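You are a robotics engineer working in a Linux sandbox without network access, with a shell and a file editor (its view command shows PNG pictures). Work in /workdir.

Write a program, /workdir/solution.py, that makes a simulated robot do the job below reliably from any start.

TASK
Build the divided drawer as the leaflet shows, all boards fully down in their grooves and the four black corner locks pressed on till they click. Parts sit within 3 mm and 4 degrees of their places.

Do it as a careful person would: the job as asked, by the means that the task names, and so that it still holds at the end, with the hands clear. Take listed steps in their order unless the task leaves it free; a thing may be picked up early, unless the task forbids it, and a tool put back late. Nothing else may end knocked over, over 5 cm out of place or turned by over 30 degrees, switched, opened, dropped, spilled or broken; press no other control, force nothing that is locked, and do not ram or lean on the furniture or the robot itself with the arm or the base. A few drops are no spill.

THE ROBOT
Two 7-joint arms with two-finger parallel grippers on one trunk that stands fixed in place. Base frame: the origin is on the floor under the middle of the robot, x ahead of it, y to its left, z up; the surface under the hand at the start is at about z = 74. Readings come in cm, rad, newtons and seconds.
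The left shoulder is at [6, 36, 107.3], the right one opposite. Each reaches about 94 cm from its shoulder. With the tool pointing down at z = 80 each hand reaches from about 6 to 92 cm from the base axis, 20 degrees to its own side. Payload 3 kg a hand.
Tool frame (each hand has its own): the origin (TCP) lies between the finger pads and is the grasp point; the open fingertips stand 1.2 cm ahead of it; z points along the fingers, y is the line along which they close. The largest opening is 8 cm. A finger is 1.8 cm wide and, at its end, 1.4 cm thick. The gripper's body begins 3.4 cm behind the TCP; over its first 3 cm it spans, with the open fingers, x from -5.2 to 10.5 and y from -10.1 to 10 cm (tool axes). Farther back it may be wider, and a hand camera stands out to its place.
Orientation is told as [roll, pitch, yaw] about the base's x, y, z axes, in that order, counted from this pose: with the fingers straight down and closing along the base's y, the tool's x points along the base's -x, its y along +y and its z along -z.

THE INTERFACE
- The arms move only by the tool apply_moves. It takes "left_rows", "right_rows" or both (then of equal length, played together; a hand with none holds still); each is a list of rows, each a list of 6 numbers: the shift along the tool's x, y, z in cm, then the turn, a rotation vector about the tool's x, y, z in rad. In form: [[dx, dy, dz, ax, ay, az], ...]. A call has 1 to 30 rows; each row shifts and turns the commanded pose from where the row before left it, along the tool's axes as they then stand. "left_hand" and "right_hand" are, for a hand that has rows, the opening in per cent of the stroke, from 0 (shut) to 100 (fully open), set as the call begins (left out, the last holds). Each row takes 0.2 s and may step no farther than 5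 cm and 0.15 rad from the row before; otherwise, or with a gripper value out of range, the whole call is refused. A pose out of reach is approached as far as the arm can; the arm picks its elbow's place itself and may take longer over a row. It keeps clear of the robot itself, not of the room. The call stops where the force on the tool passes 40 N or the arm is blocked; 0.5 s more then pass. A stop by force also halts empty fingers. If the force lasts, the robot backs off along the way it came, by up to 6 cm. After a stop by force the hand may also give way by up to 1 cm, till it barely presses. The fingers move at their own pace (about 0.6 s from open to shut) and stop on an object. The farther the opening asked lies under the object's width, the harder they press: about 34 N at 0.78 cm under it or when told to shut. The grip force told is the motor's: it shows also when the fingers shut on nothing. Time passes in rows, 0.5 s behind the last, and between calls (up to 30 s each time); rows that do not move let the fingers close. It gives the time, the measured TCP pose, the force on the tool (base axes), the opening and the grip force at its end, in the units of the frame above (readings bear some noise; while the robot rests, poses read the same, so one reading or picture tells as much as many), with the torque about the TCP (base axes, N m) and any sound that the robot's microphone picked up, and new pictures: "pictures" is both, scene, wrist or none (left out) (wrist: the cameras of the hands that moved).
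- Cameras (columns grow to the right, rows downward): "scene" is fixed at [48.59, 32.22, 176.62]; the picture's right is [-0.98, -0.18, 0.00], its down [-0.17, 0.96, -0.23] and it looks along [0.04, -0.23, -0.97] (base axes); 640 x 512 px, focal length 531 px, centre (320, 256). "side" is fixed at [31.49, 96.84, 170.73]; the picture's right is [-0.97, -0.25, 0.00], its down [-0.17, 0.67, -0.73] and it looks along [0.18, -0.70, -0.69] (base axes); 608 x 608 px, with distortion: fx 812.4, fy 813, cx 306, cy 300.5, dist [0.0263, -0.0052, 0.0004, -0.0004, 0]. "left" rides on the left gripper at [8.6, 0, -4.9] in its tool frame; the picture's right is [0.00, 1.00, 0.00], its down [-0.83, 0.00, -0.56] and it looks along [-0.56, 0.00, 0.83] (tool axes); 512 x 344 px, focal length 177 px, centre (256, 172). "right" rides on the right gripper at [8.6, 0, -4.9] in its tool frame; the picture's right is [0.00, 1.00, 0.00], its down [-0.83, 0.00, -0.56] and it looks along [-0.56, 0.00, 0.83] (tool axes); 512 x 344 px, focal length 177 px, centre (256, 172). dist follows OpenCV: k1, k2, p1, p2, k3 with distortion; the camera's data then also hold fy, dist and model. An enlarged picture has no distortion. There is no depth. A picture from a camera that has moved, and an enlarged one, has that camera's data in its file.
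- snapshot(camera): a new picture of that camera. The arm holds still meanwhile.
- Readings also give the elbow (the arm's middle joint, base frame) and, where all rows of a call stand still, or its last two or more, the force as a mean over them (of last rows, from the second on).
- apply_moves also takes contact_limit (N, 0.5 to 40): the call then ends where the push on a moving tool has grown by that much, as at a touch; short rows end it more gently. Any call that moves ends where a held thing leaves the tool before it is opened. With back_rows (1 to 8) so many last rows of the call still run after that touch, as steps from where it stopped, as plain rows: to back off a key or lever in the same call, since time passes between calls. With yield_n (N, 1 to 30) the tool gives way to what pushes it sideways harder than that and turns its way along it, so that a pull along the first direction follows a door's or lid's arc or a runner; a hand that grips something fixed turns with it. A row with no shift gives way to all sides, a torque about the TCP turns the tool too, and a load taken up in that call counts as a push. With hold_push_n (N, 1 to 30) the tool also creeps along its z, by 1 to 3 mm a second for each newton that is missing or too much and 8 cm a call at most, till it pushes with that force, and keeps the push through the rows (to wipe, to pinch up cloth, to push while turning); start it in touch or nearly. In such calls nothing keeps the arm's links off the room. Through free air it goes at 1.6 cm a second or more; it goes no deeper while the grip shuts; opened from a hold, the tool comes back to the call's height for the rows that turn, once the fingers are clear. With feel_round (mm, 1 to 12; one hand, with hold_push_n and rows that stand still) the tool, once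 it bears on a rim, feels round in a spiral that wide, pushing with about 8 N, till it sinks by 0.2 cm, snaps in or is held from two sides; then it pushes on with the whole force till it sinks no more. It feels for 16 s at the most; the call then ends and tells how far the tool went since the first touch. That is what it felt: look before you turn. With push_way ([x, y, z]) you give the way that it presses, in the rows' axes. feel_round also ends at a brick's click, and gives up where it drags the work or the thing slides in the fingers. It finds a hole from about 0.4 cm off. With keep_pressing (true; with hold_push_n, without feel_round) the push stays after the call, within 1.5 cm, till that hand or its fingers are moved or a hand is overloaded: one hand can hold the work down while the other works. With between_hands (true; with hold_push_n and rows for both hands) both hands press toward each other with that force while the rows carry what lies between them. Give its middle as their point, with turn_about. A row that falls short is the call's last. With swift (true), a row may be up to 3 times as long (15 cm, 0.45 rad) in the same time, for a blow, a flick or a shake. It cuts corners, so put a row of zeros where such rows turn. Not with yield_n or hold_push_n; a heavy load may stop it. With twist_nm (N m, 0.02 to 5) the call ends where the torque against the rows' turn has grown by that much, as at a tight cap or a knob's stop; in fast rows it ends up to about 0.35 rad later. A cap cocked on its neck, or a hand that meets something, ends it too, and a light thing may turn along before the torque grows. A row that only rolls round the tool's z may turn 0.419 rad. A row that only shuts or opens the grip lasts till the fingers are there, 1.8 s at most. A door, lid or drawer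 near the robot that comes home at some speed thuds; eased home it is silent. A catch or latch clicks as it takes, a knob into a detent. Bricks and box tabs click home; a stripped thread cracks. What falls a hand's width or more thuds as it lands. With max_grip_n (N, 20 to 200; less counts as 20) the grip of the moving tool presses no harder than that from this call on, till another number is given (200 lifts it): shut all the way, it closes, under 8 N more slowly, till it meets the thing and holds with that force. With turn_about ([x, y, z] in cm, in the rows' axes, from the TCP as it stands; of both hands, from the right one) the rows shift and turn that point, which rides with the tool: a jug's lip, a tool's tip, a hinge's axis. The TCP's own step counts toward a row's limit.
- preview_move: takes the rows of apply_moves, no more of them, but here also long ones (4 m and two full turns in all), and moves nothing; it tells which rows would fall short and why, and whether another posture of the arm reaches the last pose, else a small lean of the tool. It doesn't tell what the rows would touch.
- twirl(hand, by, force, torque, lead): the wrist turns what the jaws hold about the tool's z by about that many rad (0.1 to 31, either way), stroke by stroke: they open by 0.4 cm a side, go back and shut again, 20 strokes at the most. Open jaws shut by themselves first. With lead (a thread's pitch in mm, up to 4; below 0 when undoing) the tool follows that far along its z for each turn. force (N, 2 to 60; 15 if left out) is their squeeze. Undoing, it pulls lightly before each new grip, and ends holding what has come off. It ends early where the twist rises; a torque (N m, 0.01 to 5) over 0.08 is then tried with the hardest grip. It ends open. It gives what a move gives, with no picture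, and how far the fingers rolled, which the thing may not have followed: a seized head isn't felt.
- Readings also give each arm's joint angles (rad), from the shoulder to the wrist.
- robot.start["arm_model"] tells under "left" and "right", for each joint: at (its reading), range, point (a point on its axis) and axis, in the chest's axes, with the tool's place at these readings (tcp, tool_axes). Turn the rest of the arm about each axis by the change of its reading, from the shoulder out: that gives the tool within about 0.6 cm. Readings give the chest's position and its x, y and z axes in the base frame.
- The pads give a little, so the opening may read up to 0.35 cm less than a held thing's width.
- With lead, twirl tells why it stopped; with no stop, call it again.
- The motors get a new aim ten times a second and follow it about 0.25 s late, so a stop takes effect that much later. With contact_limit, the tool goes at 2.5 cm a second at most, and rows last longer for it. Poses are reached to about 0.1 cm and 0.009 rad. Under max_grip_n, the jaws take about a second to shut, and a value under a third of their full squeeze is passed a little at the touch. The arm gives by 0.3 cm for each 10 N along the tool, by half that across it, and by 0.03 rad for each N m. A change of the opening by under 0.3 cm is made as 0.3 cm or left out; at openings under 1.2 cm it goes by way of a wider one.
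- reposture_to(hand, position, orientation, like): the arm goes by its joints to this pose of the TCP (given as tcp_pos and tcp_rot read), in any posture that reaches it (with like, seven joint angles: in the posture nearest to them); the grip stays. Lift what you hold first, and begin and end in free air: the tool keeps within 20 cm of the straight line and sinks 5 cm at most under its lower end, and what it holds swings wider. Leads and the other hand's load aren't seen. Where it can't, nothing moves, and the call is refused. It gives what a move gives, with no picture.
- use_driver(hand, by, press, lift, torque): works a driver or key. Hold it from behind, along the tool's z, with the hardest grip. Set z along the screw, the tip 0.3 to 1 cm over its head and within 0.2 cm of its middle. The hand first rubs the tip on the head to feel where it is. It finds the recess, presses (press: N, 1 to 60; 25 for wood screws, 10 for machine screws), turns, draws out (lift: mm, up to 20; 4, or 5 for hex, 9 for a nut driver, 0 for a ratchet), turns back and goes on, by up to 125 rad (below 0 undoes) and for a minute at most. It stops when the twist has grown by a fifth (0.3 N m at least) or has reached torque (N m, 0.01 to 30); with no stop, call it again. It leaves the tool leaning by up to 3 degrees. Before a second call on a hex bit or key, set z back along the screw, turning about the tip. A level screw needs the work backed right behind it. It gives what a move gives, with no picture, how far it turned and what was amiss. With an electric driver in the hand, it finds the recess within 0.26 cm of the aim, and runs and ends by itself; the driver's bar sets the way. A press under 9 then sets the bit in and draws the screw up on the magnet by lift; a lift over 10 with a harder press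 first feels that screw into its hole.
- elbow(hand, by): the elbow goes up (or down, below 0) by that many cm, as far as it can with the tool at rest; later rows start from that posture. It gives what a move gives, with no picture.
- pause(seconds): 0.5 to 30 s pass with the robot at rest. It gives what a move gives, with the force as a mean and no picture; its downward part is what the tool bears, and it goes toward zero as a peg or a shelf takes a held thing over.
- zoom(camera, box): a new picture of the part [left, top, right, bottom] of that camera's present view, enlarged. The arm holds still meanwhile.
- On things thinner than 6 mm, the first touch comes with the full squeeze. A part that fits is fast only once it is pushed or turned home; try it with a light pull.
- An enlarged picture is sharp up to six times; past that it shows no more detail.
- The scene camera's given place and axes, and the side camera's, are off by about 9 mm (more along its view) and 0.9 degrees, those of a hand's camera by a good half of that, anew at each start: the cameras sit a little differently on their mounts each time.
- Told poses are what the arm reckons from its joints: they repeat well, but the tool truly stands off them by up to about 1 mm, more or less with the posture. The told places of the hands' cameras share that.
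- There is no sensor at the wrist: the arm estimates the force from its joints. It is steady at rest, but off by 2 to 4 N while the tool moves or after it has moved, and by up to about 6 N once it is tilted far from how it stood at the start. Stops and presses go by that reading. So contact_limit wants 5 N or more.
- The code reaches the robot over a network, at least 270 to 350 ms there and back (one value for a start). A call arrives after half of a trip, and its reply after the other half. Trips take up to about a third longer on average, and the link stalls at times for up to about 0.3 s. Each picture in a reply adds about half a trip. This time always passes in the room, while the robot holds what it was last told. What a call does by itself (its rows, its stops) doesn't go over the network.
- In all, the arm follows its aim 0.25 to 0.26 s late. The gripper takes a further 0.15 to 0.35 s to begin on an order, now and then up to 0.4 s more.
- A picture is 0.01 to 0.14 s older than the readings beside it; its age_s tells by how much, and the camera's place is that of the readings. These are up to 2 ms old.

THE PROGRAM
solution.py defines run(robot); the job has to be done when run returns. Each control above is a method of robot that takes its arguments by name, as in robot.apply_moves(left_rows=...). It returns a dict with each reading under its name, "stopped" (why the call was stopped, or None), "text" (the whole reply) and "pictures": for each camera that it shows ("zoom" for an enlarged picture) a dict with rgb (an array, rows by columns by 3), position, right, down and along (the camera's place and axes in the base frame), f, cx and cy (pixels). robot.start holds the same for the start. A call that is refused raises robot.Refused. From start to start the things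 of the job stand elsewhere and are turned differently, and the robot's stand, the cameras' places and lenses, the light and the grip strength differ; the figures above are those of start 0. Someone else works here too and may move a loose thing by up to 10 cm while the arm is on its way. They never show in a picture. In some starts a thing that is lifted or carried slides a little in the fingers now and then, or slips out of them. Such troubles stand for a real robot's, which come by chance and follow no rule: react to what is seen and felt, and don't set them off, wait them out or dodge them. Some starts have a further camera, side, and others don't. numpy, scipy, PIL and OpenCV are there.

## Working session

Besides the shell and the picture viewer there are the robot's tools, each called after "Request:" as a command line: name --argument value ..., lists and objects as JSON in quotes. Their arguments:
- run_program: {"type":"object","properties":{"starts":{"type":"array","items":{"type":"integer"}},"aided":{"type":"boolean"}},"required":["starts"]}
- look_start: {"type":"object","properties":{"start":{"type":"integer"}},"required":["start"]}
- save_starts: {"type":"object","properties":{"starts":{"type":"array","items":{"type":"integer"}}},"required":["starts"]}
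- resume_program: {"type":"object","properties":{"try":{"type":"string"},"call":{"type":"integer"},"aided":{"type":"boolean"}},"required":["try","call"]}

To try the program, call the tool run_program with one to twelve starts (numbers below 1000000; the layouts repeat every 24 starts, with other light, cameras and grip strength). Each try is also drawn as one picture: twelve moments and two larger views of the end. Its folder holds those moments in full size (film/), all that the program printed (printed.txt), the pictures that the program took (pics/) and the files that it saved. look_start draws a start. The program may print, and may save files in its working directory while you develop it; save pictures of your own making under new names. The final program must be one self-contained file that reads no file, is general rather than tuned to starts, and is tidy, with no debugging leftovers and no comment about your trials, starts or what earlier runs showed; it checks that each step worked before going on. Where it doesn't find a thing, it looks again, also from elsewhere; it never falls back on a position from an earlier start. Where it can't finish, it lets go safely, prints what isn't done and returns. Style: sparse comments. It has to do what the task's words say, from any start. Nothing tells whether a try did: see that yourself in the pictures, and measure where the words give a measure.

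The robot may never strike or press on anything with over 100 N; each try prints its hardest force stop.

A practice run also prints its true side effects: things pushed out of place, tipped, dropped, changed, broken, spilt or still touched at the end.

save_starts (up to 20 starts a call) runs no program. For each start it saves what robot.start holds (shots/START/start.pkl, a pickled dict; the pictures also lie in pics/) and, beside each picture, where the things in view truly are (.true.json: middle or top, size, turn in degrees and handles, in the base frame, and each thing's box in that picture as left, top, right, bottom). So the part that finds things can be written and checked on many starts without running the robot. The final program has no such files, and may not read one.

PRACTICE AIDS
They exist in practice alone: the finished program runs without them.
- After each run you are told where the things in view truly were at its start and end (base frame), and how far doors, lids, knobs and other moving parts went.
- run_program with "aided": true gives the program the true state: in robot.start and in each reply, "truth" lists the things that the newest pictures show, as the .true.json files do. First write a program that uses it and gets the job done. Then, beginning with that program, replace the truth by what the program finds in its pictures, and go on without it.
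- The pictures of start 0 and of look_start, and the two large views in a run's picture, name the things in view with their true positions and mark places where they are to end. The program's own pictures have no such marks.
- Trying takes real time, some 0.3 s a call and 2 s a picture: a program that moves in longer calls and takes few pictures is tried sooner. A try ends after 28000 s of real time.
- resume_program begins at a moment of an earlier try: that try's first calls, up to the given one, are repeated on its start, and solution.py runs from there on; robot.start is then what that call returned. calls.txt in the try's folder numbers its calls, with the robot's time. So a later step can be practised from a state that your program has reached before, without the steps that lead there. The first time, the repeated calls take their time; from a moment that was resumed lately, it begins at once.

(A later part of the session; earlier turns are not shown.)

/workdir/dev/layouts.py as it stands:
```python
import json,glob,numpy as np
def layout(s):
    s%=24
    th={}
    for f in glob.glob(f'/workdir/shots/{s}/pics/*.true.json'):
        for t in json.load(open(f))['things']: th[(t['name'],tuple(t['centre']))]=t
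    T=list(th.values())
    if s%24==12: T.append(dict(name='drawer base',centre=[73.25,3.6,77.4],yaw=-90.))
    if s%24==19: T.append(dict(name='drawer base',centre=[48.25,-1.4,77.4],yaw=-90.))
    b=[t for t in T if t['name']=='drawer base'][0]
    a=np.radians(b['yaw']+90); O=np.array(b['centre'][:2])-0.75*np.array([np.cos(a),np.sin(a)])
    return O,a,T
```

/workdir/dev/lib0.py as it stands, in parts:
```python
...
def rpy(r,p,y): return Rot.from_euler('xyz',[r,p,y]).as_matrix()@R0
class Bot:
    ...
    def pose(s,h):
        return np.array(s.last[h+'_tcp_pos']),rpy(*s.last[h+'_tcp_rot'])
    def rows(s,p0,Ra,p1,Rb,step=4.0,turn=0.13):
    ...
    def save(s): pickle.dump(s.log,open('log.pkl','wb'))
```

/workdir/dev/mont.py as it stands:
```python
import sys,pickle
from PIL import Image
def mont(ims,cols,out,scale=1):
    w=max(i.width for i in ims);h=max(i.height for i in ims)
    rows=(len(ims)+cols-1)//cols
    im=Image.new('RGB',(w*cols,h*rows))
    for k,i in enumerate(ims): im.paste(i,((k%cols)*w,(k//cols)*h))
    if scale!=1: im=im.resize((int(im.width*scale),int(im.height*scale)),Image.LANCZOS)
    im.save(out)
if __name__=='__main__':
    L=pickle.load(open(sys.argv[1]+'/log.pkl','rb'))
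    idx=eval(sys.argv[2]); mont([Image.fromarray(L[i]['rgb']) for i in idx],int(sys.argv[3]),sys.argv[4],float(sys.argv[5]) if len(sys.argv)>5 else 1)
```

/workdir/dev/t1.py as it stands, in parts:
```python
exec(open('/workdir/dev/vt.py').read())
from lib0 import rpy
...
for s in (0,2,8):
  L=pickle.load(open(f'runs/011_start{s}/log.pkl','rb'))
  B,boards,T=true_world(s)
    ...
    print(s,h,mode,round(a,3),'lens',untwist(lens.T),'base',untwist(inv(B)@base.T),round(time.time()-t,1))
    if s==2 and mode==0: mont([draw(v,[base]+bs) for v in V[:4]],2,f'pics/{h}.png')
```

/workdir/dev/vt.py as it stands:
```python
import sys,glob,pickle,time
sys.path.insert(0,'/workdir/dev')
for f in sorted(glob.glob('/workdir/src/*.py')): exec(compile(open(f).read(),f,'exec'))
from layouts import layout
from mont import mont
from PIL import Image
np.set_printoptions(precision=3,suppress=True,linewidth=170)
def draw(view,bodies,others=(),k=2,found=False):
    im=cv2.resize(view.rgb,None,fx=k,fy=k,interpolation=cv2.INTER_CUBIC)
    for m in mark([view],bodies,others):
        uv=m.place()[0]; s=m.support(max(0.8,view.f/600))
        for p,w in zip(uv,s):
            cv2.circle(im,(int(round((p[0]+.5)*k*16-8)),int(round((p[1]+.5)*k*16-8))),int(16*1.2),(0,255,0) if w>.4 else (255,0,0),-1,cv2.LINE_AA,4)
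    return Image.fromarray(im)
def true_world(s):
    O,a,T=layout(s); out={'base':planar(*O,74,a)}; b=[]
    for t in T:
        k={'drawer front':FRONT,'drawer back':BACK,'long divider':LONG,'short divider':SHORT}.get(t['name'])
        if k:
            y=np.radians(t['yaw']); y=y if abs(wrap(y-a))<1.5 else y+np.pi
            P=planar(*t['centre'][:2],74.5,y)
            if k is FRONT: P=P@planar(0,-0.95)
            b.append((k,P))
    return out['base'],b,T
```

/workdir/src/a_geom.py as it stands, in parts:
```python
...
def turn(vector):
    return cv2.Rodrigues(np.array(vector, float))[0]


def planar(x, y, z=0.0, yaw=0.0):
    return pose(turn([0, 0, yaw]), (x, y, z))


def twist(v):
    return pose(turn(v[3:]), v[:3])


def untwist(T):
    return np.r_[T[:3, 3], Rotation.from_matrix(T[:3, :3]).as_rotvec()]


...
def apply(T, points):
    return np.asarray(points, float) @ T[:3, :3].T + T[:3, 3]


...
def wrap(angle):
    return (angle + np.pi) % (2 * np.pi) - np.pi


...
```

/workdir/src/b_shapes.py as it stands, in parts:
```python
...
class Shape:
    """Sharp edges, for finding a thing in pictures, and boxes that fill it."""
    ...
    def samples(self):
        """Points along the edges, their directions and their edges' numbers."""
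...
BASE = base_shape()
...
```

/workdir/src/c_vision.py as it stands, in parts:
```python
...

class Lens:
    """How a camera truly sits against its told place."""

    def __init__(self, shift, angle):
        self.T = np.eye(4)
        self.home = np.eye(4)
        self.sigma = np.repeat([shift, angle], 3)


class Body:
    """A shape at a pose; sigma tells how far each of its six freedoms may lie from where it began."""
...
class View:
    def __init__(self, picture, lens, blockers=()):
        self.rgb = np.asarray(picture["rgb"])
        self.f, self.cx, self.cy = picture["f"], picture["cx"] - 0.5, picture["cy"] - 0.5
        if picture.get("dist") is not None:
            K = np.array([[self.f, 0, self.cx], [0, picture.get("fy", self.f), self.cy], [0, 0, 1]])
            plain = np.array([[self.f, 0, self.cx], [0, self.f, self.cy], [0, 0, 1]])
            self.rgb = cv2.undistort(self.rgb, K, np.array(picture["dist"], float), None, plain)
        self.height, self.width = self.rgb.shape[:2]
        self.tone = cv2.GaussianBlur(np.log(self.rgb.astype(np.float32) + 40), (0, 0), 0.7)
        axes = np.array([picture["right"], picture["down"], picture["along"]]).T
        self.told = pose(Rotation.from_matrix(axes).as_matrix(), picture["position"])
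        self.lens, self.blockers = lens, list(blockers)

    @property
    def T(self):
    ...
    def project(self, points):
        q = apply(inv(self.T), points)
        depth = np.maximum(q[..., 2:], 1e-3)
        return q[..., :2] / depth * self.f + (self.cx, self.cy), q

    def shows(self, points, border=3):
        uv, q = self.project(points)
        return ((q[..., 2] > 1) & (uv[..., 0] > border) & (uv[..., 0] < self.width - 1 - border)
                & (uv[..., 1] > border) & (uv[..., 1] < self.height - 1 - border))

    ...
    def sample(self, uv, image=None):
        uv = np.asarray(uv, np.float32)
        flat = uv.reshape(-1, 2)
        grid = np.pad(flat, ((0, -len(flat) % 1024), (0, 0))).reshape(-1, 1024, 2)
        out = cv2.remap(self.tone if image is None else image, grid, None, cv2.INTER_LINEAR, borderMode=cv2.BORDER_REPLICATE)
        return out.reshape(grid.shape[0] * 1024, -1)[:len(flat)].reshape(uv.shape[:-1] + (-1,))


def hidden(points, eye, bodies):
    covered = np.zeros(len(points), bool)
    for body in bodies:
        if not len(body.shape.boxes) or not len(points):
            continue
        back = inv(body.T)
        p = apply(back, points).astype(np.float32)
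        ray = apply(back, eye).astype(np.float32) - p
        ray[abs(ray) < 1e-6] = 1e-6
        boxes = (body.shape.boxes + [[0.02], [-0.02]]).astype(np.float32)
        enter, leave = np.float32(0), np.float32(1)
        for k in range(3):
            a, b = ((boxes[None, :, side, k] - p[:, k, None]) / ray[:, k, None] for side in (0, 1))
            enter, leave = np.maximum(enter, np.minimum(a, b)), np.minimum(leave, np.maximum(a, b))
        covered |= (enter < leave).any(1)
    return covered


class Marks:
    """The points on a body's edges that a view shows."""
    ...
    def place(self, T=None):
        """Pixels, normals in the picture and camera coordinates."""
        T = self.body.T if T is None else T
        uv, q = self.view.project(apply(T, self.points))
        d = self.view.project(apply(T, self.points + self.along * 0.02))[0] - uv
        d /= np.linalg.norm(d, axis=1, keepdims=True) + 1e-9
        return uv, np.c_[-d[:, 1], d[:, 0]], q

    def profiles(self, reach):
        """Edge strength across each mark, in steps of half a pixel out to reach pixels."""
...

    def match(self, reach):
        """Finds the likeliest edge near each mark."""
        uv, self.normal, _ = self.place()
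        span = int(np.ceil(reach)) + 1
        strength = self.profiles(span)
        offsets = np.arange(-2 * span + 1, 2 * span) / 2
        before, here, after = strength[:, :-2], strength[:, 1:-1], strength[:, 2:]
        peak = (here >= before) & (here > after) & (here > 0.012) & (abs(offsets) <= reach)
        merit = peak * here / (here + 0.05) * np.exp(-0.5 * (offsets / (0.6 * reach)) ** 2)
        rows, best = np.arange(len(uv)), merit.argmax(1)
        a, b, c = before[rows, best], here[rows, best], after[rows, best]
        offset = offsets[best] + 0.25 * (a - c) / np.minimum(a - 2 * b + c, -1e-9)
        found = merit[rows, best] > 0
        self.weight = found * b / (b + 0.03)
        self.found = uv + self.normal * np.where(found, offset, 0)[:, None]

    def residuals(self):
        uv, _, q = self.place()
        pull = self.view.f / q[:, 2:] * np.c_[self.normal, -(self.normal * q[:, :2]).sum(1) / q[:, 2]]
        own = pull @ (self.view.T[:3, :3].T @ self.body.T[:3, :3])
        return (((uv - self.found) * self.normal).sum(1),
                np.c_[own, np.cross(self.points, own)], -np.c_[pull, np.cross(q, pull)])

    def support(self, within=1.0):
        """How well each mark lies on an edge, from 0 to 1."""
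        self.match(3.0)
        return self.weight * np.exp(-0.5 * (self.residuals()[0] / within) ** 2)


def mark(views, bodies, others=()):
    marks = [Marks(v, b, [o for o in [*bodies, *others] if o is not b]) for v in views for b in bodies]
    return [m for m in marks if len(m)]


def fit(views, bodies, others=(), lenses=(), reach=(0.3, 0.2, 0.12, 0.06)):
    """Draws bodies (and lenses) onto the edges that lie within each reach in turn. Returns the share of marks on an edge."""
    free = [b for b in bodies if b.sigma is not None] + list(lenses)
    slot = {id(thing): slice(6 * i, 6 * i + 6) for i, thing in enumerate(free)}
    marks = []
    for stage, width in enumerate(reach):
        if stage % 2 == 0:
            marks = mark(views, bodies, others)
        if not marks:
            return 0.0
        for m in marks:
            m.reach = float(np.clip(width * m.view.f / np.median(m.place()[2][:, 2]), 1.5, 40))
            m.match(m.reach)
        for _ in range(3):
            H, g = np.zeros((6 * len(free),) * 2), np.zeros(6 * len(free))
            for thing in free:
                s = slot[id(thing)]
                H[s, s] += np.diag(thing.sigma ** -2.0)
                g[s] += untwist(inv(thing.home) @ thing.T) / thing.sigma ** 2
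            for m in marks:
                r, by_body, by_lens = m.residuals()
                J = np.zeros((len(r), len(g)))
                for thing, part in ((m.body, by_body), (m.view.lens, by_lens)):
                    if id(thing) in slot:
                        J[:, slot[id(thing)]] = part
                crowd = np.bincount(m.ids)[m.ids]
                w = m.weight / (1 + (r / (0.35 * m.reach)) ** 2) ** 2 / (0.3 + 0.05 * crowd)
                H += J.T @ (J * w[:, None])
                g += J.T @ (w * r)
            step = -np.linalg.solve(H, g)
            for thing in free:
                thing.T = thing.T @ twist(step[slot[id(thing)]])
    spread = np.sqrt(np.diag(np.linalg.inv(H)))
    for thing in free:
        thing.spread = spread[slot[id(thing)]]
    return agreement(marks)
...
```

View /workdir/pics/a.png

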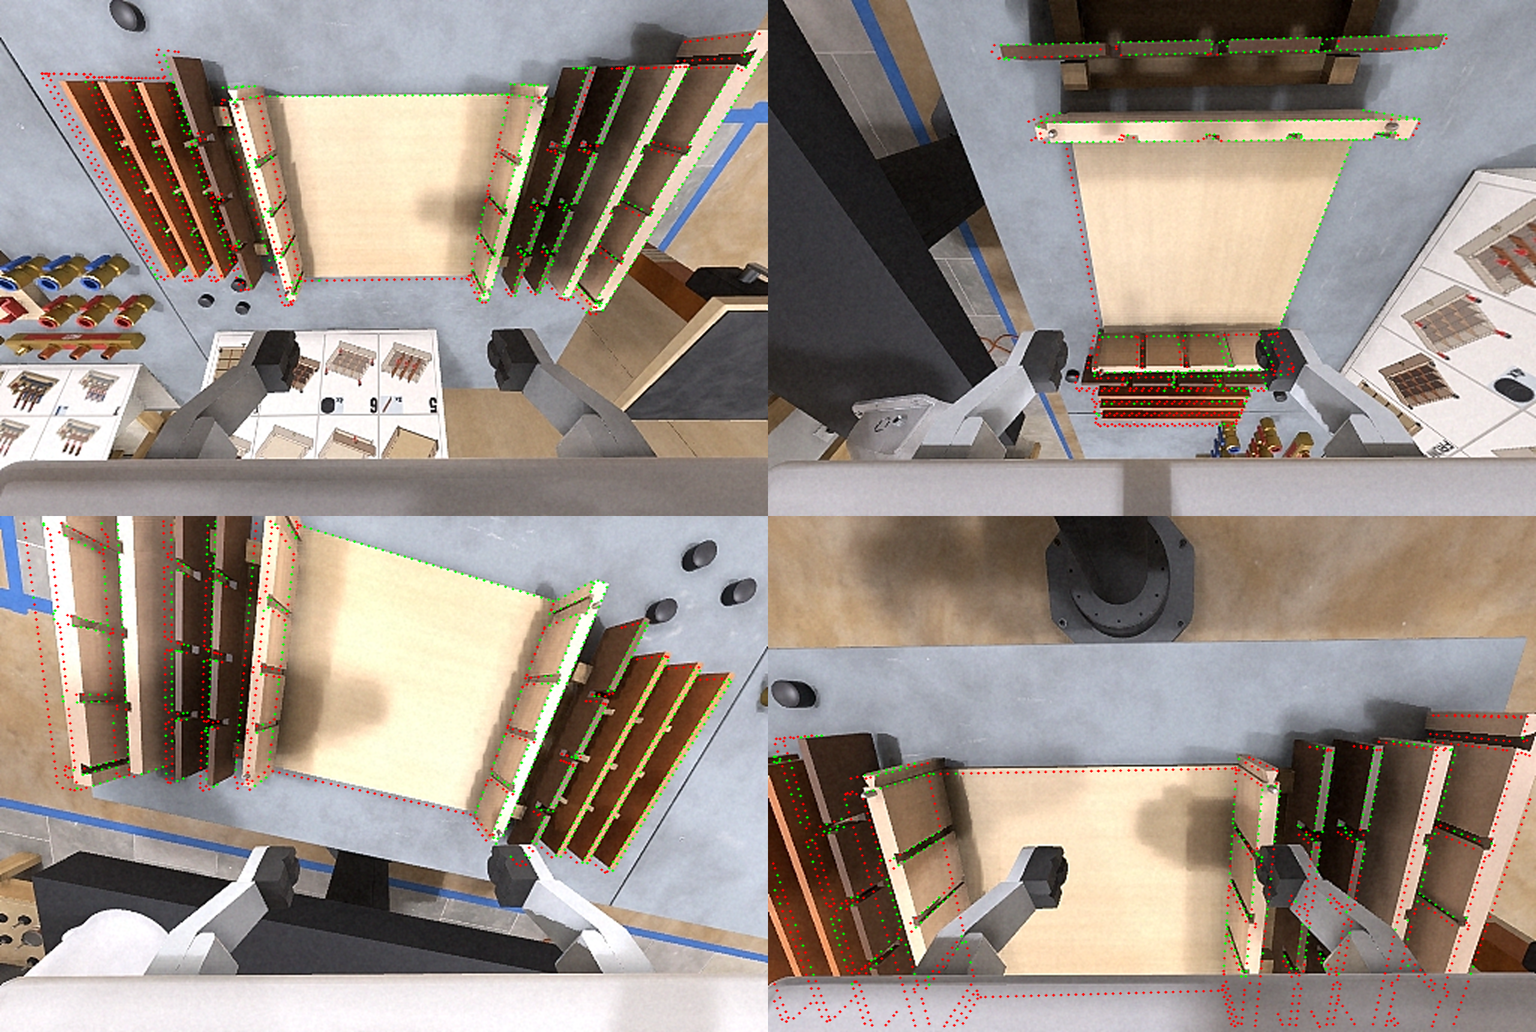

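```bash
cd /workdir; python3 - <<'E'
s=open('src/c_vision.py').read()
i=s.index('def mark(views')
s=s[:i]+'''def mark(views, bodies, others=()):
    marks = [Marks(v, b, [o for o in [*bodies, *others] if o is not b]) for v in views for b in bodies]
    return [m for m in marks if len(m)]


def settle(marks, free):
    """Moves the free bodies and lenses so that the marks fall on the edges matched to them."""
    slot = {id(thing): slice(6 * i, 6 * i + 6) for i, thing in enumerate(free)}
    for _ in range(3):
        H, g = np.zeros((6 * len(free),) * 2), np.zeros(6 * len(free))
        for thing in free:
            s = slot[id(thing)]
            H[s, s] += np.diag(thing.sigma ** -2.0)
            g[s] += untwist(inv(thing.home) @ thing.T) / thing.sigma ** 2
        for m in marks:
            r, by_body, by_lens = m.residuals()
            J = np.zeros((len(r), len(g)))
            for thing, part in ((m.body, by_body), (m.view.lens, by_lens)):
                if id(thing) in slot:
                    J[:, slot[id(thing)]] = part
            w = m.weight / (1 + (r / (0.35 * m.reach)) ** 2) ** 2 / (0.3 + 0.05 * np.bincount(m.ids)[m.ids])
            H += J.T @ (J * w[:, None])
            g += J.T @ (w * r)
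        step = -np.linalg.solve(H, g)
        for thing in free:
            thing.T = thing.T @ twist(step[slot[id(thing)]])
    spread = np.sqrt(np.diag(np.linalg.inv(H)))
    for thing in free:
        thing.spread = spread[slot[id(thing)]]


def fit(views, bodies, others=(), lenses=(), reach=(0.3, 0.2, 0.12, 0.06)):
    """Draws bodies and lenses onto the edges within each reach in turn. Returns how well they then agree."""
    marks = []
    for stage, width in enumerate(reach):
        if stage % 2 == 0:
            marks = mark(views, bodies, others)
        if not marks:
            return 0.0
        for m in marks:
            m.match(float(np.clip(width * m.view.f / np.median(m.place()[2][:, 2]), 1.5, 40)))
        settle(marks, [b for b in bodies if b.sigma is not None] + list(lenses))
    return agreement(marks)


def agreement(marks):
    if not marks:
        return 0.0
    return float(np.concatenate([m.support(max(0.8, m.view.f / 600)) for m in marks]).mean())


def span(half, step):
    return np.arange(-round(half / step), round(half / step) + 1) * step


def search(views, shape, T, grid, grain, count=1):
    """The likeliest poses of a shape on a grid (x, y, z, yaw) round T, judged by its level edges."""
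    points, along, _ = shape.samples()
    level = np.flatnonzero(abs(along[:, 2]) < 0.5)
    level = level[np.linspace(0, len(level) - 1, min(len(level), int(160 / grain ** 0.7))).astype(int)]
    shifts = np.array(list(itertools.product(*grid[:3]))) @ T[:3, :3].T
    score = np.zeros((len(grid[3]), len(shifts)), np.float32)
    for view in views:
        back = inv(view.T)
        moves = (shifts @ back[:3, :3].T).astype(np.float32)
        field = view.nearness(max(1.5, 1.3 * grain * view.f / np.linalg.norm(view.T[:3, 3] - T[:3, 3])))
        for k, yaw in enumerate(grid[3]):
            seen = back @ T @ planar(0, 0, 0, yaw)
            p, d = apply(seen, points[level]).astype(np.float32), (along[level] @ seen[:3, :3].T).astype(np.float32)
            depth = np.maximum(p[:, 2] + moves[:, 2:], 1)
            x, y = (p[:, 0] + moves[:, :1]) / depth, (p[:, 1] + moves[:, 1:2]) / depth
            slant = np.arctan2(x * d[:, 2] - d[:, 0], d[:, 1] - y * d[:, 2])
            bins = np.rint(slant * (SLANTS / np.pi)).astype(np.int32) % SLANTS
            u = np.clip(x * view.f + (view.cx + 0.5), 0, view.width - 1).astype(np.int32)
            v = np.clip(y * view.f + (view.cy + 0.5), 0, view.height - 1).astype(np.int32)
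            score[k] += field[bins, v, u].mean(1)
    score = score.reshape([len(g) for g in (grid[3], *grid[:3])])
    peaks = np.argwhere(score >= ndimage.maximum_filter(score, 5))
    peaks = peaks[np.argsort(-score[tuple(peaks.T)])[:count]]
    return [T @ planar(grid[0][i], grid[1][j], grid[2][k], grid[3][a]) for a, i, j, k in peaks]


'''
s=s.replace('''    def match(self, reach):
        """Finds the likeliest edge near each mark."""
        uv, self.normal, _ = self.place()
        span = int(np.ceil(reach)) + 1
        strength = self.profiles(span)
        offsets = np.arange(-2 * span + 1, 2 * span) / 2
''','''    def match(self, reach):
        """Finds the likeliest edge near each mark."""
        uv, self.normal, _ = self.place()
        self.reach, width = reach, int(np.ceil(reach)) + 1
        strength = self.profiles(width)
        offsets = np.arange(-2 * width + 1, 2 * width) / 2
''')
s=s.replace('''        self.lens, self.blockers = lens, list(blockers)
''','''        self.lens, self.blockers = lens, list(blockers)
        self._distances = None
''')
s=s.replace('''

def hidden(points''','''
    def nearness(self, radius):
        """For each slant and pixel: how near an edge of that slant lies, less what clutter would give."""
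        if self._distances is None:
            grey = self.tone.mean(2, keepdims=True)
            layers = np.concatenate([grey, 1.7 * (self.tone - grey)], 2)
            gx, gy = (cv2.Sobel(layers, cv2.CV_32F, k, 1 - k, scale=0.125) for k in (1, 0))
            xx, xy, yy = (gx * gx).sum(2), (gx * gy).sum(2), (gy * gy).sum(2)
            strength = np.sqrt(np.hypot(xx - yy, 2 * xy))
            slant = np.arctan2(2 * xy, xx - yy) / 2
            pixels = np.stack(np.meshgrid(np.arange(self.width), np.arange(self.height)), -1)
            across = np.stack([np.cos(slant), np.sin(slant)], -1)
            ridge = strength > max(0.025, 3 * np.median(strength))
            for side in (-1, 1):
                ridge &= strength >= self.sample(pixels + side * across, strength)[..., 0]
            self._distances = np.array([
                cv2.distanceTransform(np.uint8(~ridge | (abs(wrap(2 * slant - 2 * np.pi * k / SLANTS)) > 6.0 / SLANTS)),
                                      cv2.DIST_L2, 3) for k in range(SLANTS)], np.float16)
        near = np.maximum(0, 1 - (np.minimum(self._distances, 200).astype(np.float32) / radius) ** 2)
        near -= 0.7 * near.mean(0)
        near[:, (0, -1), :] = near[:, :, (0, -1)] = 0
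        return near


def hidden(points''')
s=s.replace('''class Lens:''','''SLANTS = 12


class Lens:''')
open('src/c_vision.py','w').write(s)
E
cat > dev/t2.py <<'E'
exec(open('/workdir/dev/vt.py').read())
def stocked(slots,hx,hy):
    sh=Shape()
    for k,y in slots: sh+=k.shape.at(planar(0,y,SHELF))
    return sh
W=stocked(WIDE_SLOTS,8.1,10.9); N=stocked(NARROW_SLOTS,7.45,9.4)
def locate(view,shape):
    out=[]
    for T in search([view],shape,planar(60,0,74),(span(35,1.2),span(80,1.2),[0],span(np.pi,np.radians(6))[1:]),1.2,6):
        T=search([view],shape,T,(span(1.5,.3),span(1.5,.3),span(3,1.5),span(.07,.0175)),.3)[0]
        b=Body(shape,T,[1,1,1.5,.02,.02,.05]); a=fit([view],[b],reach=(.4,.3,.2,.1)); out.append((a,b))
    return sorted(out,key=lambda o:-o[0])
for s in (0,2,8):
  L=pickle.load(open(f'runs/011_start{s}/log.pkl','rb'))
  B,boards,T=true_world(s)
  v=View(L[0],Lens(.9,.016)); bs=[]
  for nm,sh in(('base',BASE),('wide',W),('narrow',N)):
    t=time.time(); o=locate(v,sh); bs.append(o[0][1])
    print(s,nm,round(time.time()-t,1),[(round(a,2),*untwist(inv(B)@b.T)[[0,1,2,5]].round(2).tolist()) for a,b in o])
  draw(v,bs,k=2).save(f'pics/s{s}.png')
E
python3 dev/t2.py
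```

```text
0 base 2.5 [(0.8, 0.59, 0.82, 0.26, 0.0), (0.65, 2.99, 0.82, 0.28, -3.14), (0.62, 2.96, 0.94, 0.65, -3.14), (0.52, 38.45, 6.94, 1.4, 1.39), (0.47, 38.71, 8.38, 1.42, -1.75), (0.37, 37.61, -6.13, -3.37, 1.23)]
0 wide 2.2 [(0.83, -0.49, 26.55, 0.44, 0.0), (0.52, -0.86, -15.72, 0.36, 0.1), (0.44, 0.05, 29.73, -3.84, 0.0), (0.42, -0.23, 21.28, -1.68, -3.14), (0.37, 0.07, -27.38, 0.96, -3.04), (0.36, 1.28, -29.56, -3.79, -3.07)]
0 narrow 2.1 [(0.9, -0.03, -23.56, -0.02, 0.1), (0.79, -0.02, -23.6, -0.08, -3.04), (0.69, -0.57, -19.46, 1.13, 0.11), (0.64, -1.17, -19.69, 0.79, -3.04), (0.54, -0.81, 25.79, 1.16, 0.0), (0.53, -0.24, 25.8, 0.85, -3.14)]
2 base 2.3 [(0.8, 0.04, -0.15, -0.45, 0.01), (0.68, 2.45, -0.11, -0.43, -3.13), (0.67, 2.46, -0.11, -0.39, -3.13), (0.48, -7.34, -0.2, -0.21, -3.13), (0.3, 1.2, 0.71, 3.18, 1.59), (0.3, 1.22, 3.11, 3.47, -1.56)]
2 wide 2.3 [(0.81, -0.23, 24.32, -0.32, 0.02), (0.57, -0.79, 19.05, -2.87, -3.12), (0.54, 0.46, -16.14, 2.62, -0.01), (0.54, -1.71, -24.75, -2.22, -0.02), (0.51, -0.21, -20.16, 1.03, -0.02), (0.44, 0.34, -29.96, -2.7, 3.13)]
2 narrow 2.1 [(0.85, -0.86, -24.94, -0.66, -0.02), (0.72, 1.49, -21.47, -0.69, -0.02), (0.72, 1.53, -21.49, -0.71, 3.12), (0.48, 0.27, 29.69, 0.05, -3.12), (0.46, -0.25, 30.38, -2.49, -3.12), (0.45, -1.07, 30.36, -2.2, 0.01)]
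8 base 2.3 [(0.75, 1.65, 0.3, 1.18, 0.0), (0.63, 4.03, 0.31, 1.24, -3.14), (0.34, 3.97, -4.61, 1.66, -3.14), (0.3, 38.23, -6.94, -0.15, 1.63), (0.29, 37.89, 4.35, 0.16, 1.72), (0.29, 37.02, -4.61, 1.43, -1.5)]
8 wide 2.2 [(0.78, 0.4, 25.75, 1.29, -0.01), (0.49, -3.21, -24.49, -0.12, 0.01), (0.48, -2.0, -20.87, 0.95, 0.01), (0.4, 0.43, 24.94, -0.32, 3.13), (0.4, -1.17, -25.88, -1.64, -3.13), (0.37, 1.35, 23.54, -3.05, 3.05)]
8 narrow 2.1 [(0.81, -2.17, -25.16, 0.82, 0.01), (0.79, -2.36, -25.16, 0.95, -3.13), (0.5, 0.43, 28.66, 0.83, 3.13), (0.39, 0.21, 26.0, 0.65, -0.09), (0.36, 0.85, 23.89, -3.2, 3.04), (0.32, 2.24, 13.48, -1.8, 0.0)]
```

```bash
cd /workdir; cat >> src/b_shapes.py <<'E'
def hand_shape(gap):
    """The gripper in its tool frame."""
    g = gap / 2
    boxes = [[(-3.2, -10.2, -9.0), (3.2, 10.2, -3.4)], [(-5.2, -1.6, -8.5), (-2.7, 1.6, -3.4)],
             [(7.4, -1.5, -7.5), (10.6, 1.5, -3.4)], [(3.2, -1.5, -9.0), (7.4, 1.5, -5.5)],
             [(-4.5, -4.5, -24.0), (4.5, 4.5, -9.0)]]
    for s in (-1, 1):
        boxes += [[(-0.9, s * g, -0.9), (0.9, s * (g + 1.4), 1.2)],
                  [(-1.0, s * g, -2.0), (1.0, s * (g + 2.0), -0.9)],
                  [(-1.1, s * (g + 0.2), -3.4), (1.1, s * (g + 2.6), -2.0)]]
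    return Shape(boxes=boxes)


E
cat > dev/t3.py <<'E'
exec(open('/workdir/dev/vt.py').read())
from lib0 import rpy
def calibrate(V,base,lens):
    marks=[]
    for v in V:
        T=search([v],base.shape,base.T,(span(2.4,.3),span(2.4,.3),span(1.5,.5),span(.035,.0175)),.3)[0]
        b=Body(base.shape,T,[1,1,1,.02,.02,.03]); a=fit([v],[b],reach=(.4,.3,.2,.1))
        m=Marks(v,b); m.match(2); m.body=base; m.reach=60; marks.append(m)
        print(round(a,2),end=' ')
    settle(marks,[base,lens])
    return fit(V,[base],(),[lens])
def wire(im,view,shape,T,k,col=(255,0,255)):
    for b in shape.boxes:
        C=np.array(list(itertools.product(*b.T)))
        uv,q=view.project(apply(T,C))
        for i in range(8):
            for j in (1,2,4):
                if i^j>i and q[i,2]>.5 and q[i^j,2]>.5: cv2.line(im,tuple(((uv[i]+.5)*k).astype(int).tolist()),tuple(((uv[i^j]+.5)*k).astype(int).tolist()),col,1,cv2.LINE_AA)
CAL={}
if __name__=='__main__':
 for s in (0,2,8):
  L=pickle.load(open(f'runs/011_start{s}/log.pkl','rb'))
  B,boards,T=true_world(s)
  for h in('left','right'):
    lens=Lens(.6,.015)
    P=[p for p in L if p['cam']==h and p['tag']=='cal']
    tool=lambda p:pose(rpy(*p['read'][h+'_tcp_rot']),p['read'][h+'_tcp_pos'])
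    hs=hand_shape(8); hs=Shape(boxes=np.r_[hs.boxes[:1],hs.boxes[5:]]+[[-.15],[.15]])
    V=[View(p,lens,[Body(hs,tool(p))]) for p in P]
    base=Body(BASE,B@planar(.8,-.6,0,.01),[3,3,.1,.002,.002,.05])
    bs=[Body(k.shape,P,[.3,.3,.05,.01,.002,.02]) for k,P in boards]
    t=time.time()
    a=calibrate(V[:4],base,lens)
    print(s,h,round(a,3),'lens',untwist(lens.T),'base',untwist(inv(B)@base.T),round(time.time()-t,1))
    a=fit(V,[base]+bs,(),[lens])
    print(s,h,round(a,3),'lens',untwist(lens.T),'base',untwist(inv(B)@base.T),lens.spread)
    CAL[s,h]=(lens.T,base.T,[b.T for b in bs])
    if s==2:
        im=cv2.resize(V[1].rgb,None,fx=3,fy=3,interpolation=cv2.INTER_CUBIC); wire(im,V[1],hand_shape(8),tool(P[1]),3); Image.fromarray(im[500:]).save(f'pics/{h}.png')
 pickle.dump(CAL,open('dev/cal.pkl','wb'))
 mont([Image.open(f'pics/{h}.png') for h in('left','right')],1,'pics/a.png')
E
python3 dev/t3.py
```

```text
0.59 0.66 0.59 0.61 0 left 0.612 lens [ 0.158  0.234  0.353  0.001 -0.01   0.005] base [ 0.001  0.031  0.027  0.001 -0.002  0.003] 0.9
0 left 0.619 lens [ 0.201  0.263  0.354  0.002 -0.012  0.007] base [ 0.001  0.016  0.046  0.001 -0.002  0.001] [0.014 0.014 0.017 0.    0.    0.   ]
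0.77 0.78 0.79 0.67 0 right 0.786 lens [-0.315 -0.063  0.219 -0.006 -0.006 -0.001] base [-0.044 -0.038  0.016 -0.001 -0.    -0.002] 0.8
0 right 0.811 lens [-0.331 -0.065  0.241 -0.005 -0.006 -0.001] base [-0.041 -0.034 -0.007 -0.001  0.    -0.001] [0.012 0.012 0.015 0.    0.    0.   ]
0.75 0.77 0.76 0.6 2 left 0.769 lens [-0.332  0.269 -1.176 -0.006 -0.004  0.009] base [-0.01  -0.038  0.065  0.001  0.    -0.001] 0.9
2 left 0.801 lens [-0.344  0.24  -1.126 -0.006 -0.004  0.009] base [-0.006 -0.044  0.023  0.001 -0.     0.   ] [0.013 0.013 0.015 0.    0.    0.   ]
0.76 0.77 0.77 0.77 2 right 0.769 lens [-0.261 -0.78  -0.302  0.001  0.001 -0.006] base [-0.104  0.013  0.034 -0.001  0.     0.002] 0.8
2 right 0.798 lens [-0.244 -0.79  -0.284  0.001  0.001 -0.006] base [-0.106  0.013  0.016 -0.001  0.     0.001] [0.012 0.012 0.015 0.    0.    0.   ]
0.68 0.72 0.69 0.69 8 left 0.696 lens [-0.111  0.025 -0.181  0.004 -0.01  -0.006] base [-0.013  0.092  0.025  0.001 -0.001 -0.001] 0.8
8 left 0.699 lens [-0.135  0.025 -0.175  0.004 -0.009 -0.007] base [-0.013  0.097  0.014  0.001 -0.001  0.   ] [0.013 0.013 0.016 0.    0.    0.   ]
0.54 0.54 0.54 0.54 8 right 0.544 lens [ 0.124  0.071 -0.109  0.006 -0.012  0.006] base [ 0.013  0.06  -0.027 -0.002 -0.001 -0.004] 0.9
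8 right 0.547 lens [ 0.033  0.12  -0.103  0.008 -0.009  0.004] base [ 0.018  0.076 -0.006 -0.002 -0.002 -0.   ] [0.016 0.016 0.017 0.    0.    0.001]
```

View /workdir/pics/a.png

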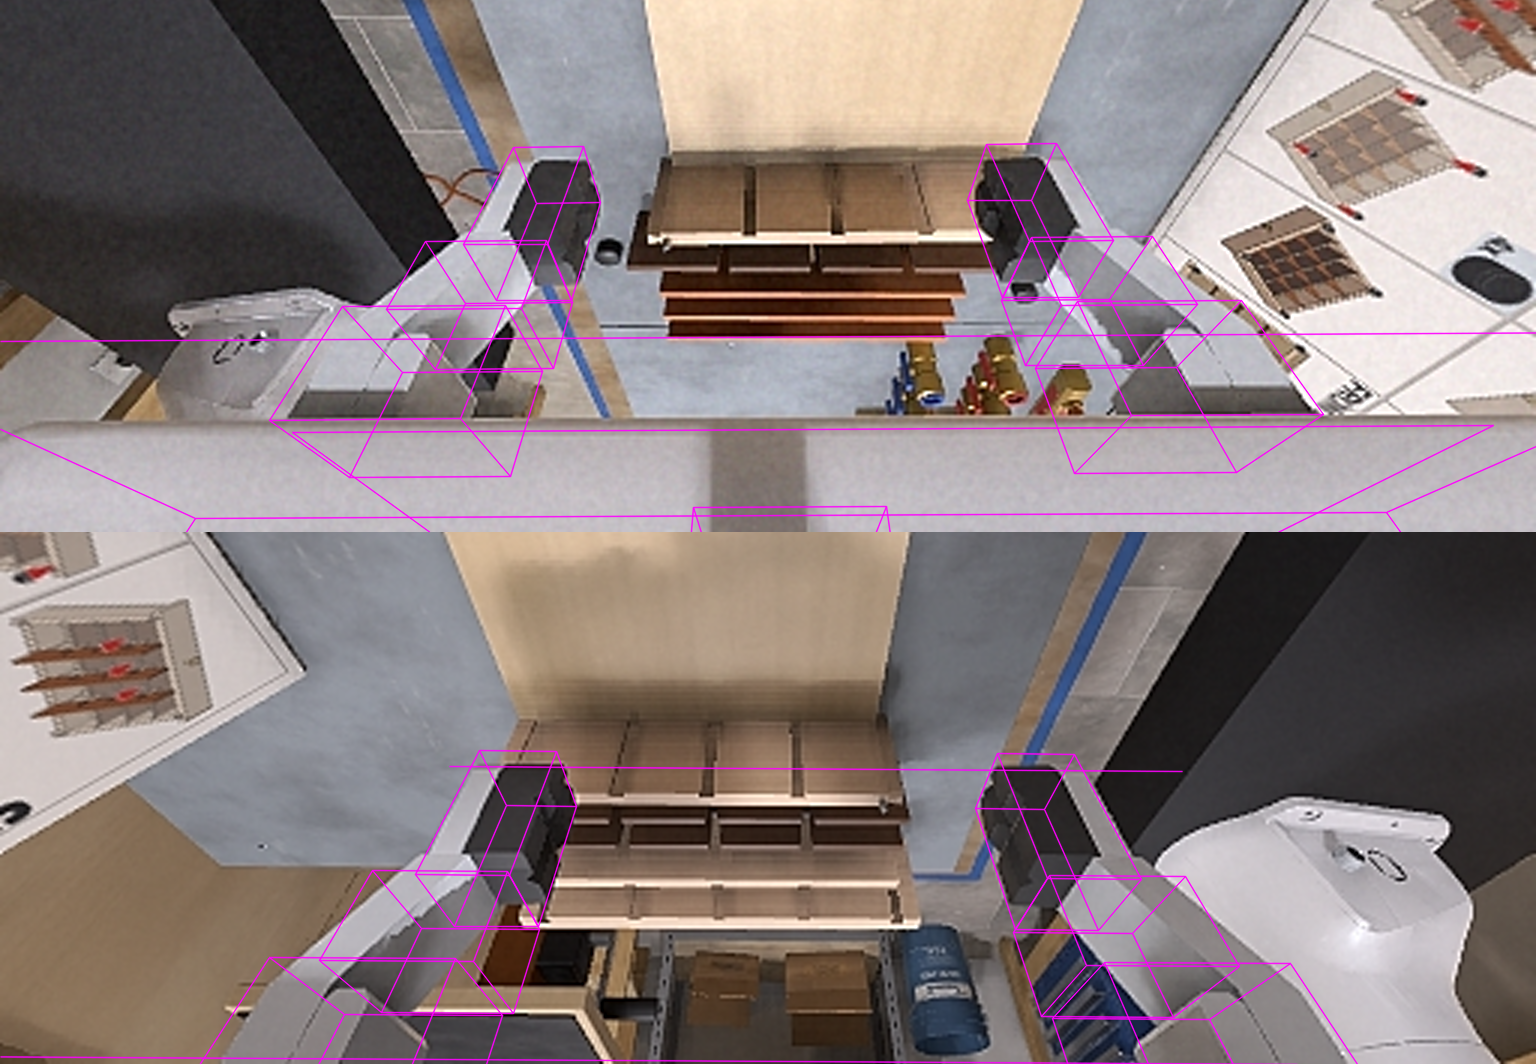

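```bash
cd /workdir; cat > dev/t4.py <<'E'
exec(open('/workdir/dev/t3.py').read().replace("__name__=='__main__'","0"))
CAL=pickle.load(open('dev/cal.pkl','rb'))
s=2; L=pickle.load(open(f'runs/011_start{s}/log.pkl','rb')); B,boards,T=true_world(s)
ims=[]
for h,idx in(('left',(5,6,7,9,10,11)),('right',(16,17,18,20,21,22))):
    lens=Lens(.6,.015); lens.T=CAL[s,h][0]
    base=Body(BASE,CAL[s,h][1],[.2,.2,.1,.003,.003,.005])
    bs=[Body(k.shape,P,[.2,.2,.05,.01,.002,.01]) for (k,_),P in zip(boards,CAL[s,h][2])]
    H=[]
    for t in T:
        if 'holder' in t['name'] or 'rack' in t['name'] or 'stand' in t['name']: print(t)
    for i in idx:
        v=View(L[i],lens); a=fit([v,View(L[i-1-(idx.index(i)%3)],lens)],[base]+bs,reach=(.15,.1,.06,.04))
        im=np.array(draw(v,[base]+bs,k=1))
        for x,y in STUDS:
            for z in(6.2,6.9):
                uv=v.project(apply(base.T,[x,y,z]))[0]
                if abs(uv).max()<2000: cv2.drawMarker(im,tuple(np.rint(uv).astype(int).tolist()),(0,255,255),cv2.MARKER_CROSS,9)
        ims.append(Image.fromarray(im)); print(h,i,a,v.rgb.shape)
mont(ims,3,'pics/a.png')
E
python3 dev/t4.py
```

```text
{'name': 'wide board holder', 'centre': [52.5, 27.9, 74.9], 'size': [16.2, 21.8, 1.9], 'yaw': -89.0, 'tilt': 0, 'foot_top_z': [74.0, 75.9], 'box': [190, 33, 305, 166]}
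{'name': 'narrow board holder', 'centre': [51.3, -21.1, 74.9], 'size': [14.9, 18.8, 1.9], 'yaw': -92.0, 'tilt': 0, 'foot_top_z': [74.0, 75.9]}
left 5 0.6670157083555752 (344, 512, 3)
left 6 0.5352621280019312 (344, 512, 3)
left 7 0.6095081651469461 (344, 512, 3)
left 9 0.7887279979471995 (344, 512, 3)
left 10 0.7907191777201115 (344, 512, 3)
left 11 0.802423610376381 (344, 512, 3)
{'name': 'wide board holder', 'centre': [52.5, 27.9, 74.9], 'size': [16.2, 21.8, 1.9], 'yaw': -89.0, 'tilt': 0, 'foot_top_z': [74.0, 75.9], 'box': [190, 33, 305, 166]}
{'name': 'narrow board holder', 'centre': [51.3, -21.1, 74.9], 'size': [14.9, 18.8, 1.9], 'yaw': -92.0, 'tilt': 0, 'foot_top_z': [74.0, 75.9]}
right 16 0.7460992858546865 (344, 512, 3)
right 17 0.7225802574828575 (344, 512, 3)
right 18 0.6818881249527298 (344, 512, 3)
right 20 0.7723817184128877 (344, 512, 3)
right 21 0.776802071574852 (344, 512, 3)
right 22 0.7916255182780583 (344, 512, 3)
```

View /workdir/pics/a.png

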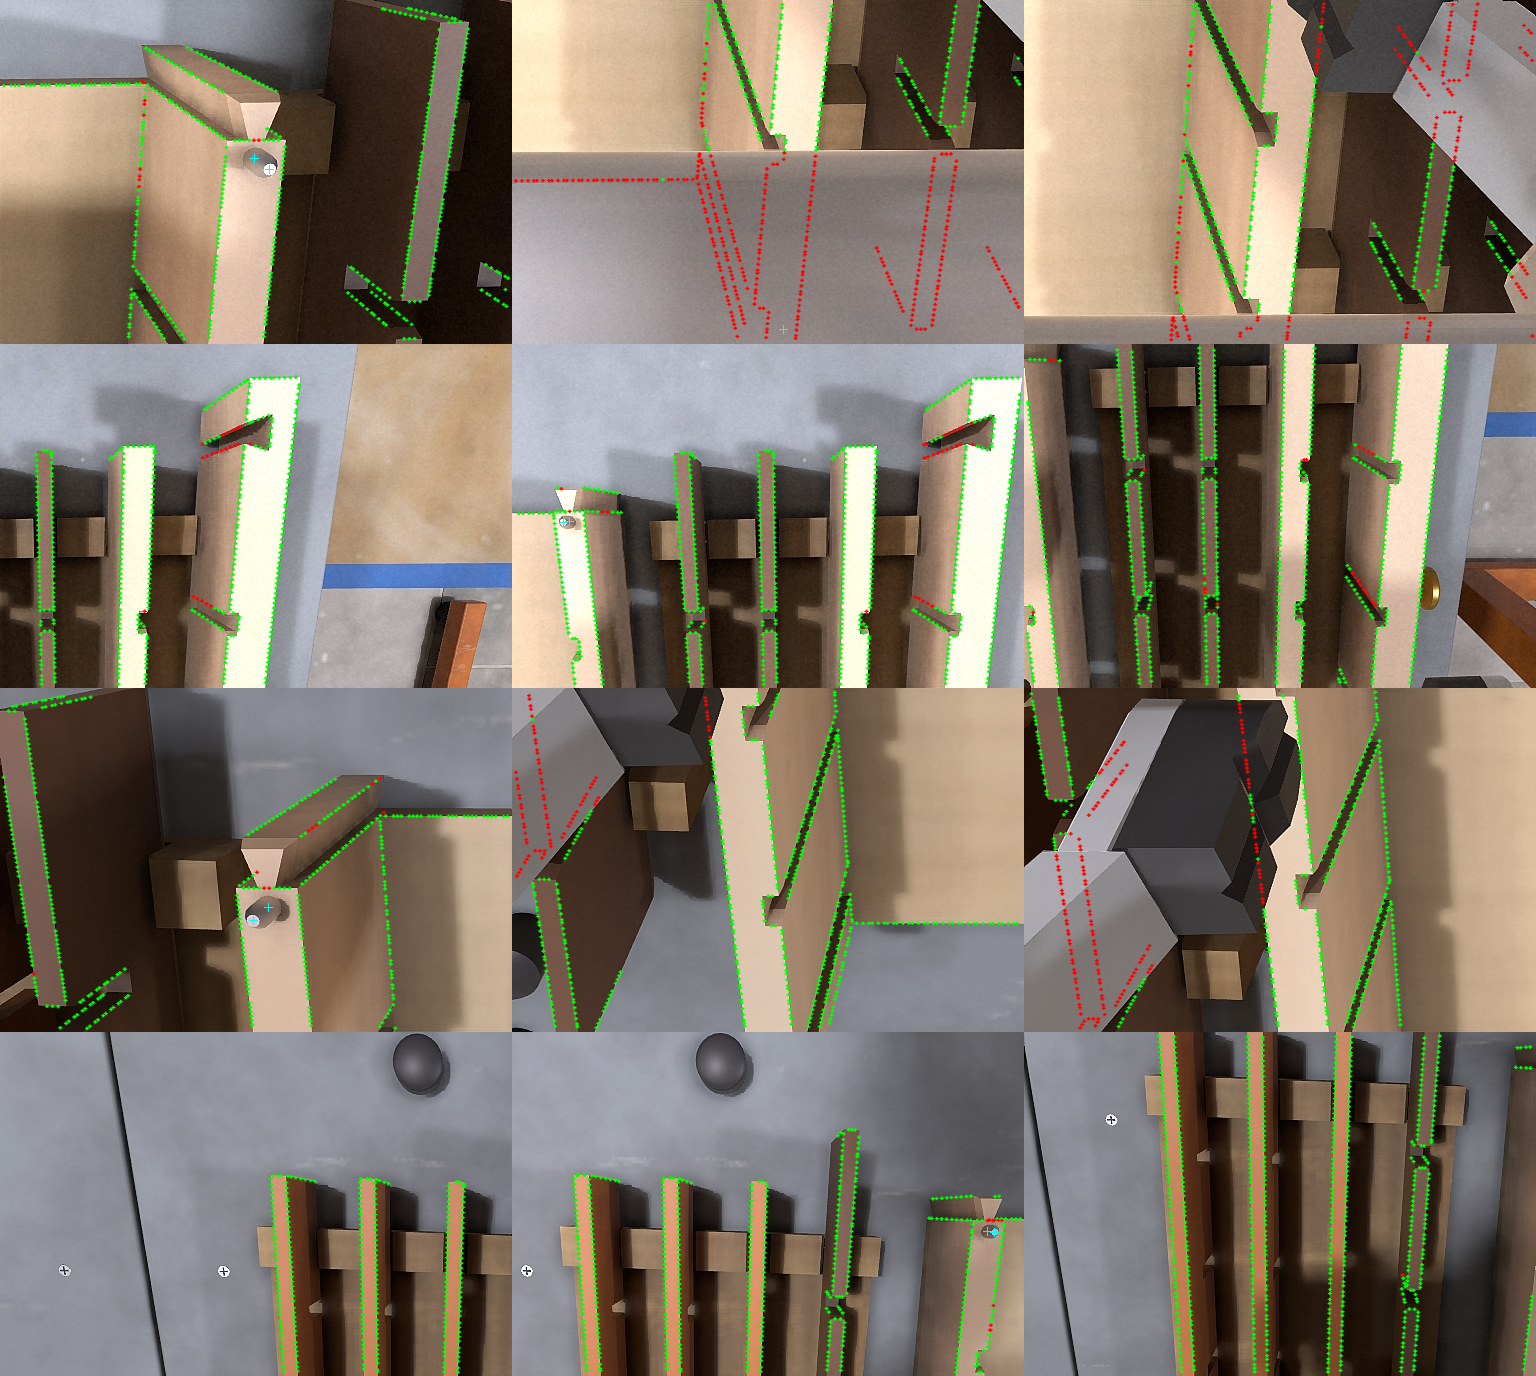

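```bash
cd /workdir; cat > dev/t5.py <<'E'
exec(open('/workdir/dev/t3.py').read().replace("__name__=='__main__'","0"))
CAL=pickle.load(open('dev/cal.pkl','rb'))
s=0; B,boards,T=true_world(s); ims=[]
for run in('004','005','006','007','008'):
  L=pickle.load(open(f'runs/{run}_start0/log.pkl','rb'))
  for i,p in enumerate(L):
    h=p['cam']
    if h not in('left','right') or p['f']<500: continue
    lens=Lens(.6,.015); lens.T=CAL[s,h][0]; v=View(p,lens)
    for x,y in STUDS[:2]:
        P=apply(B,[x,y,6.5])
        if v.shows(P,40) and np.linalg.norm(P-v.T[:3,3])<22:
            base=Body(BASE,CAL[s,h][1],[.1,.1,.05,.002,.002,.003]); a=fit([v],[base],reach=(.2,.15,.1,.06,.04))
            im=np.array(draw(v,[base],k=1))
            for z in(6.2,6.9):
                uv=v.project(apply(base.T,[x,y,z]))[0]; cv2.drawMarker(im,tuple(np.rint(uv).astype(int).tolist()),(0,255,255),cv2.MARKER_CROSS,9)
            ims.append(Image.fromarray(im)); print(run,i,h,round(a,2),v.f/np.linalg.norm(P-v.T[:3,3]),apply(inv(B),v.T[:3,3]))
mont(ims[:6],3,'pics/a.png')
E
python3 dev/t5.py
```

```text
004 5 right 0.79 64.07599034691292 [ 11.203 -10.78   22.699]
```

View /workdir/pics/a.png

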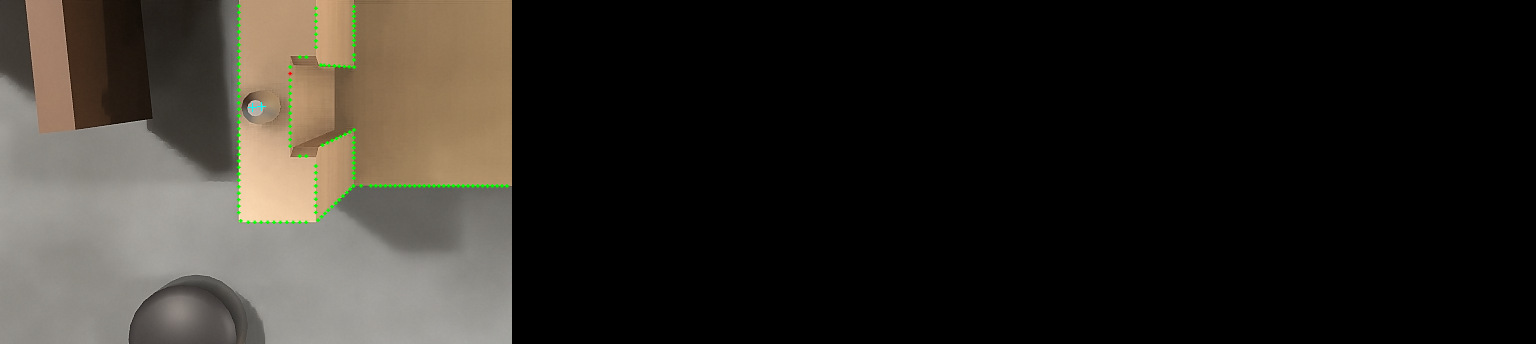

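```bash
cd /workdir; cat > dev/t6.py <<'E'
exec(open('/workdir/dev/t3.py').read().replace("__name__=='__main__'","0"))
CAL=pickle.load(open('dev/cal.pkl','rb'))
s=2; L=pickle.load(open(f'runs/011_start{s}/log.pkl','rb')); B,boards,T=true_world(s)
ims=[]
for t in T:
    if 'leaf' in t['name']: print(t)
def ortho(v,P,z,hx,hy,k=25):
    gx,gy=np.meshgrid(np.arange(-hx,hx,1/k),np.arange(-hy,hy,1/k))
    uv=v.project(apply(P,np.stack([gx,gy,gx*0+z],-1)))[0].astype(np.float32)
    im=cv2.remap(v.rgb,uv,None,cv2.INTER_CUBIC); im=(255*(im/255.)**.6).astype(np.uint8)
    for x in range(-int(hx),int(hx)+1):
        for y in range(-int(hy),int(hy)+1): cv2.circle(im,(int((x+hx)*k),int((y+hy)*k)),1,(0,255,255) if x%5 or y%5 else (255,0,0),-1)
    return Image.fromarray(im)
for h,i,nm in(('left',8,'wide'),('left',11,'wide'),('right',19,'narrow'),('right',22,'narrow')):
    lens=Lens(.6,.015); lens.T=CAL[s,h][0]
    t=[t for t in T if t['name'].startswith(nm)][0]; P=planar(*t['centre'][:2],74,np.radians(t['yaw']+90))
    ims.append(ortho(View(L[i],lens),P,1.9,13,10))
mont(ims,2,'pics/a.png')
E
python3 dev/t6.py
```

```text
(no output)
```

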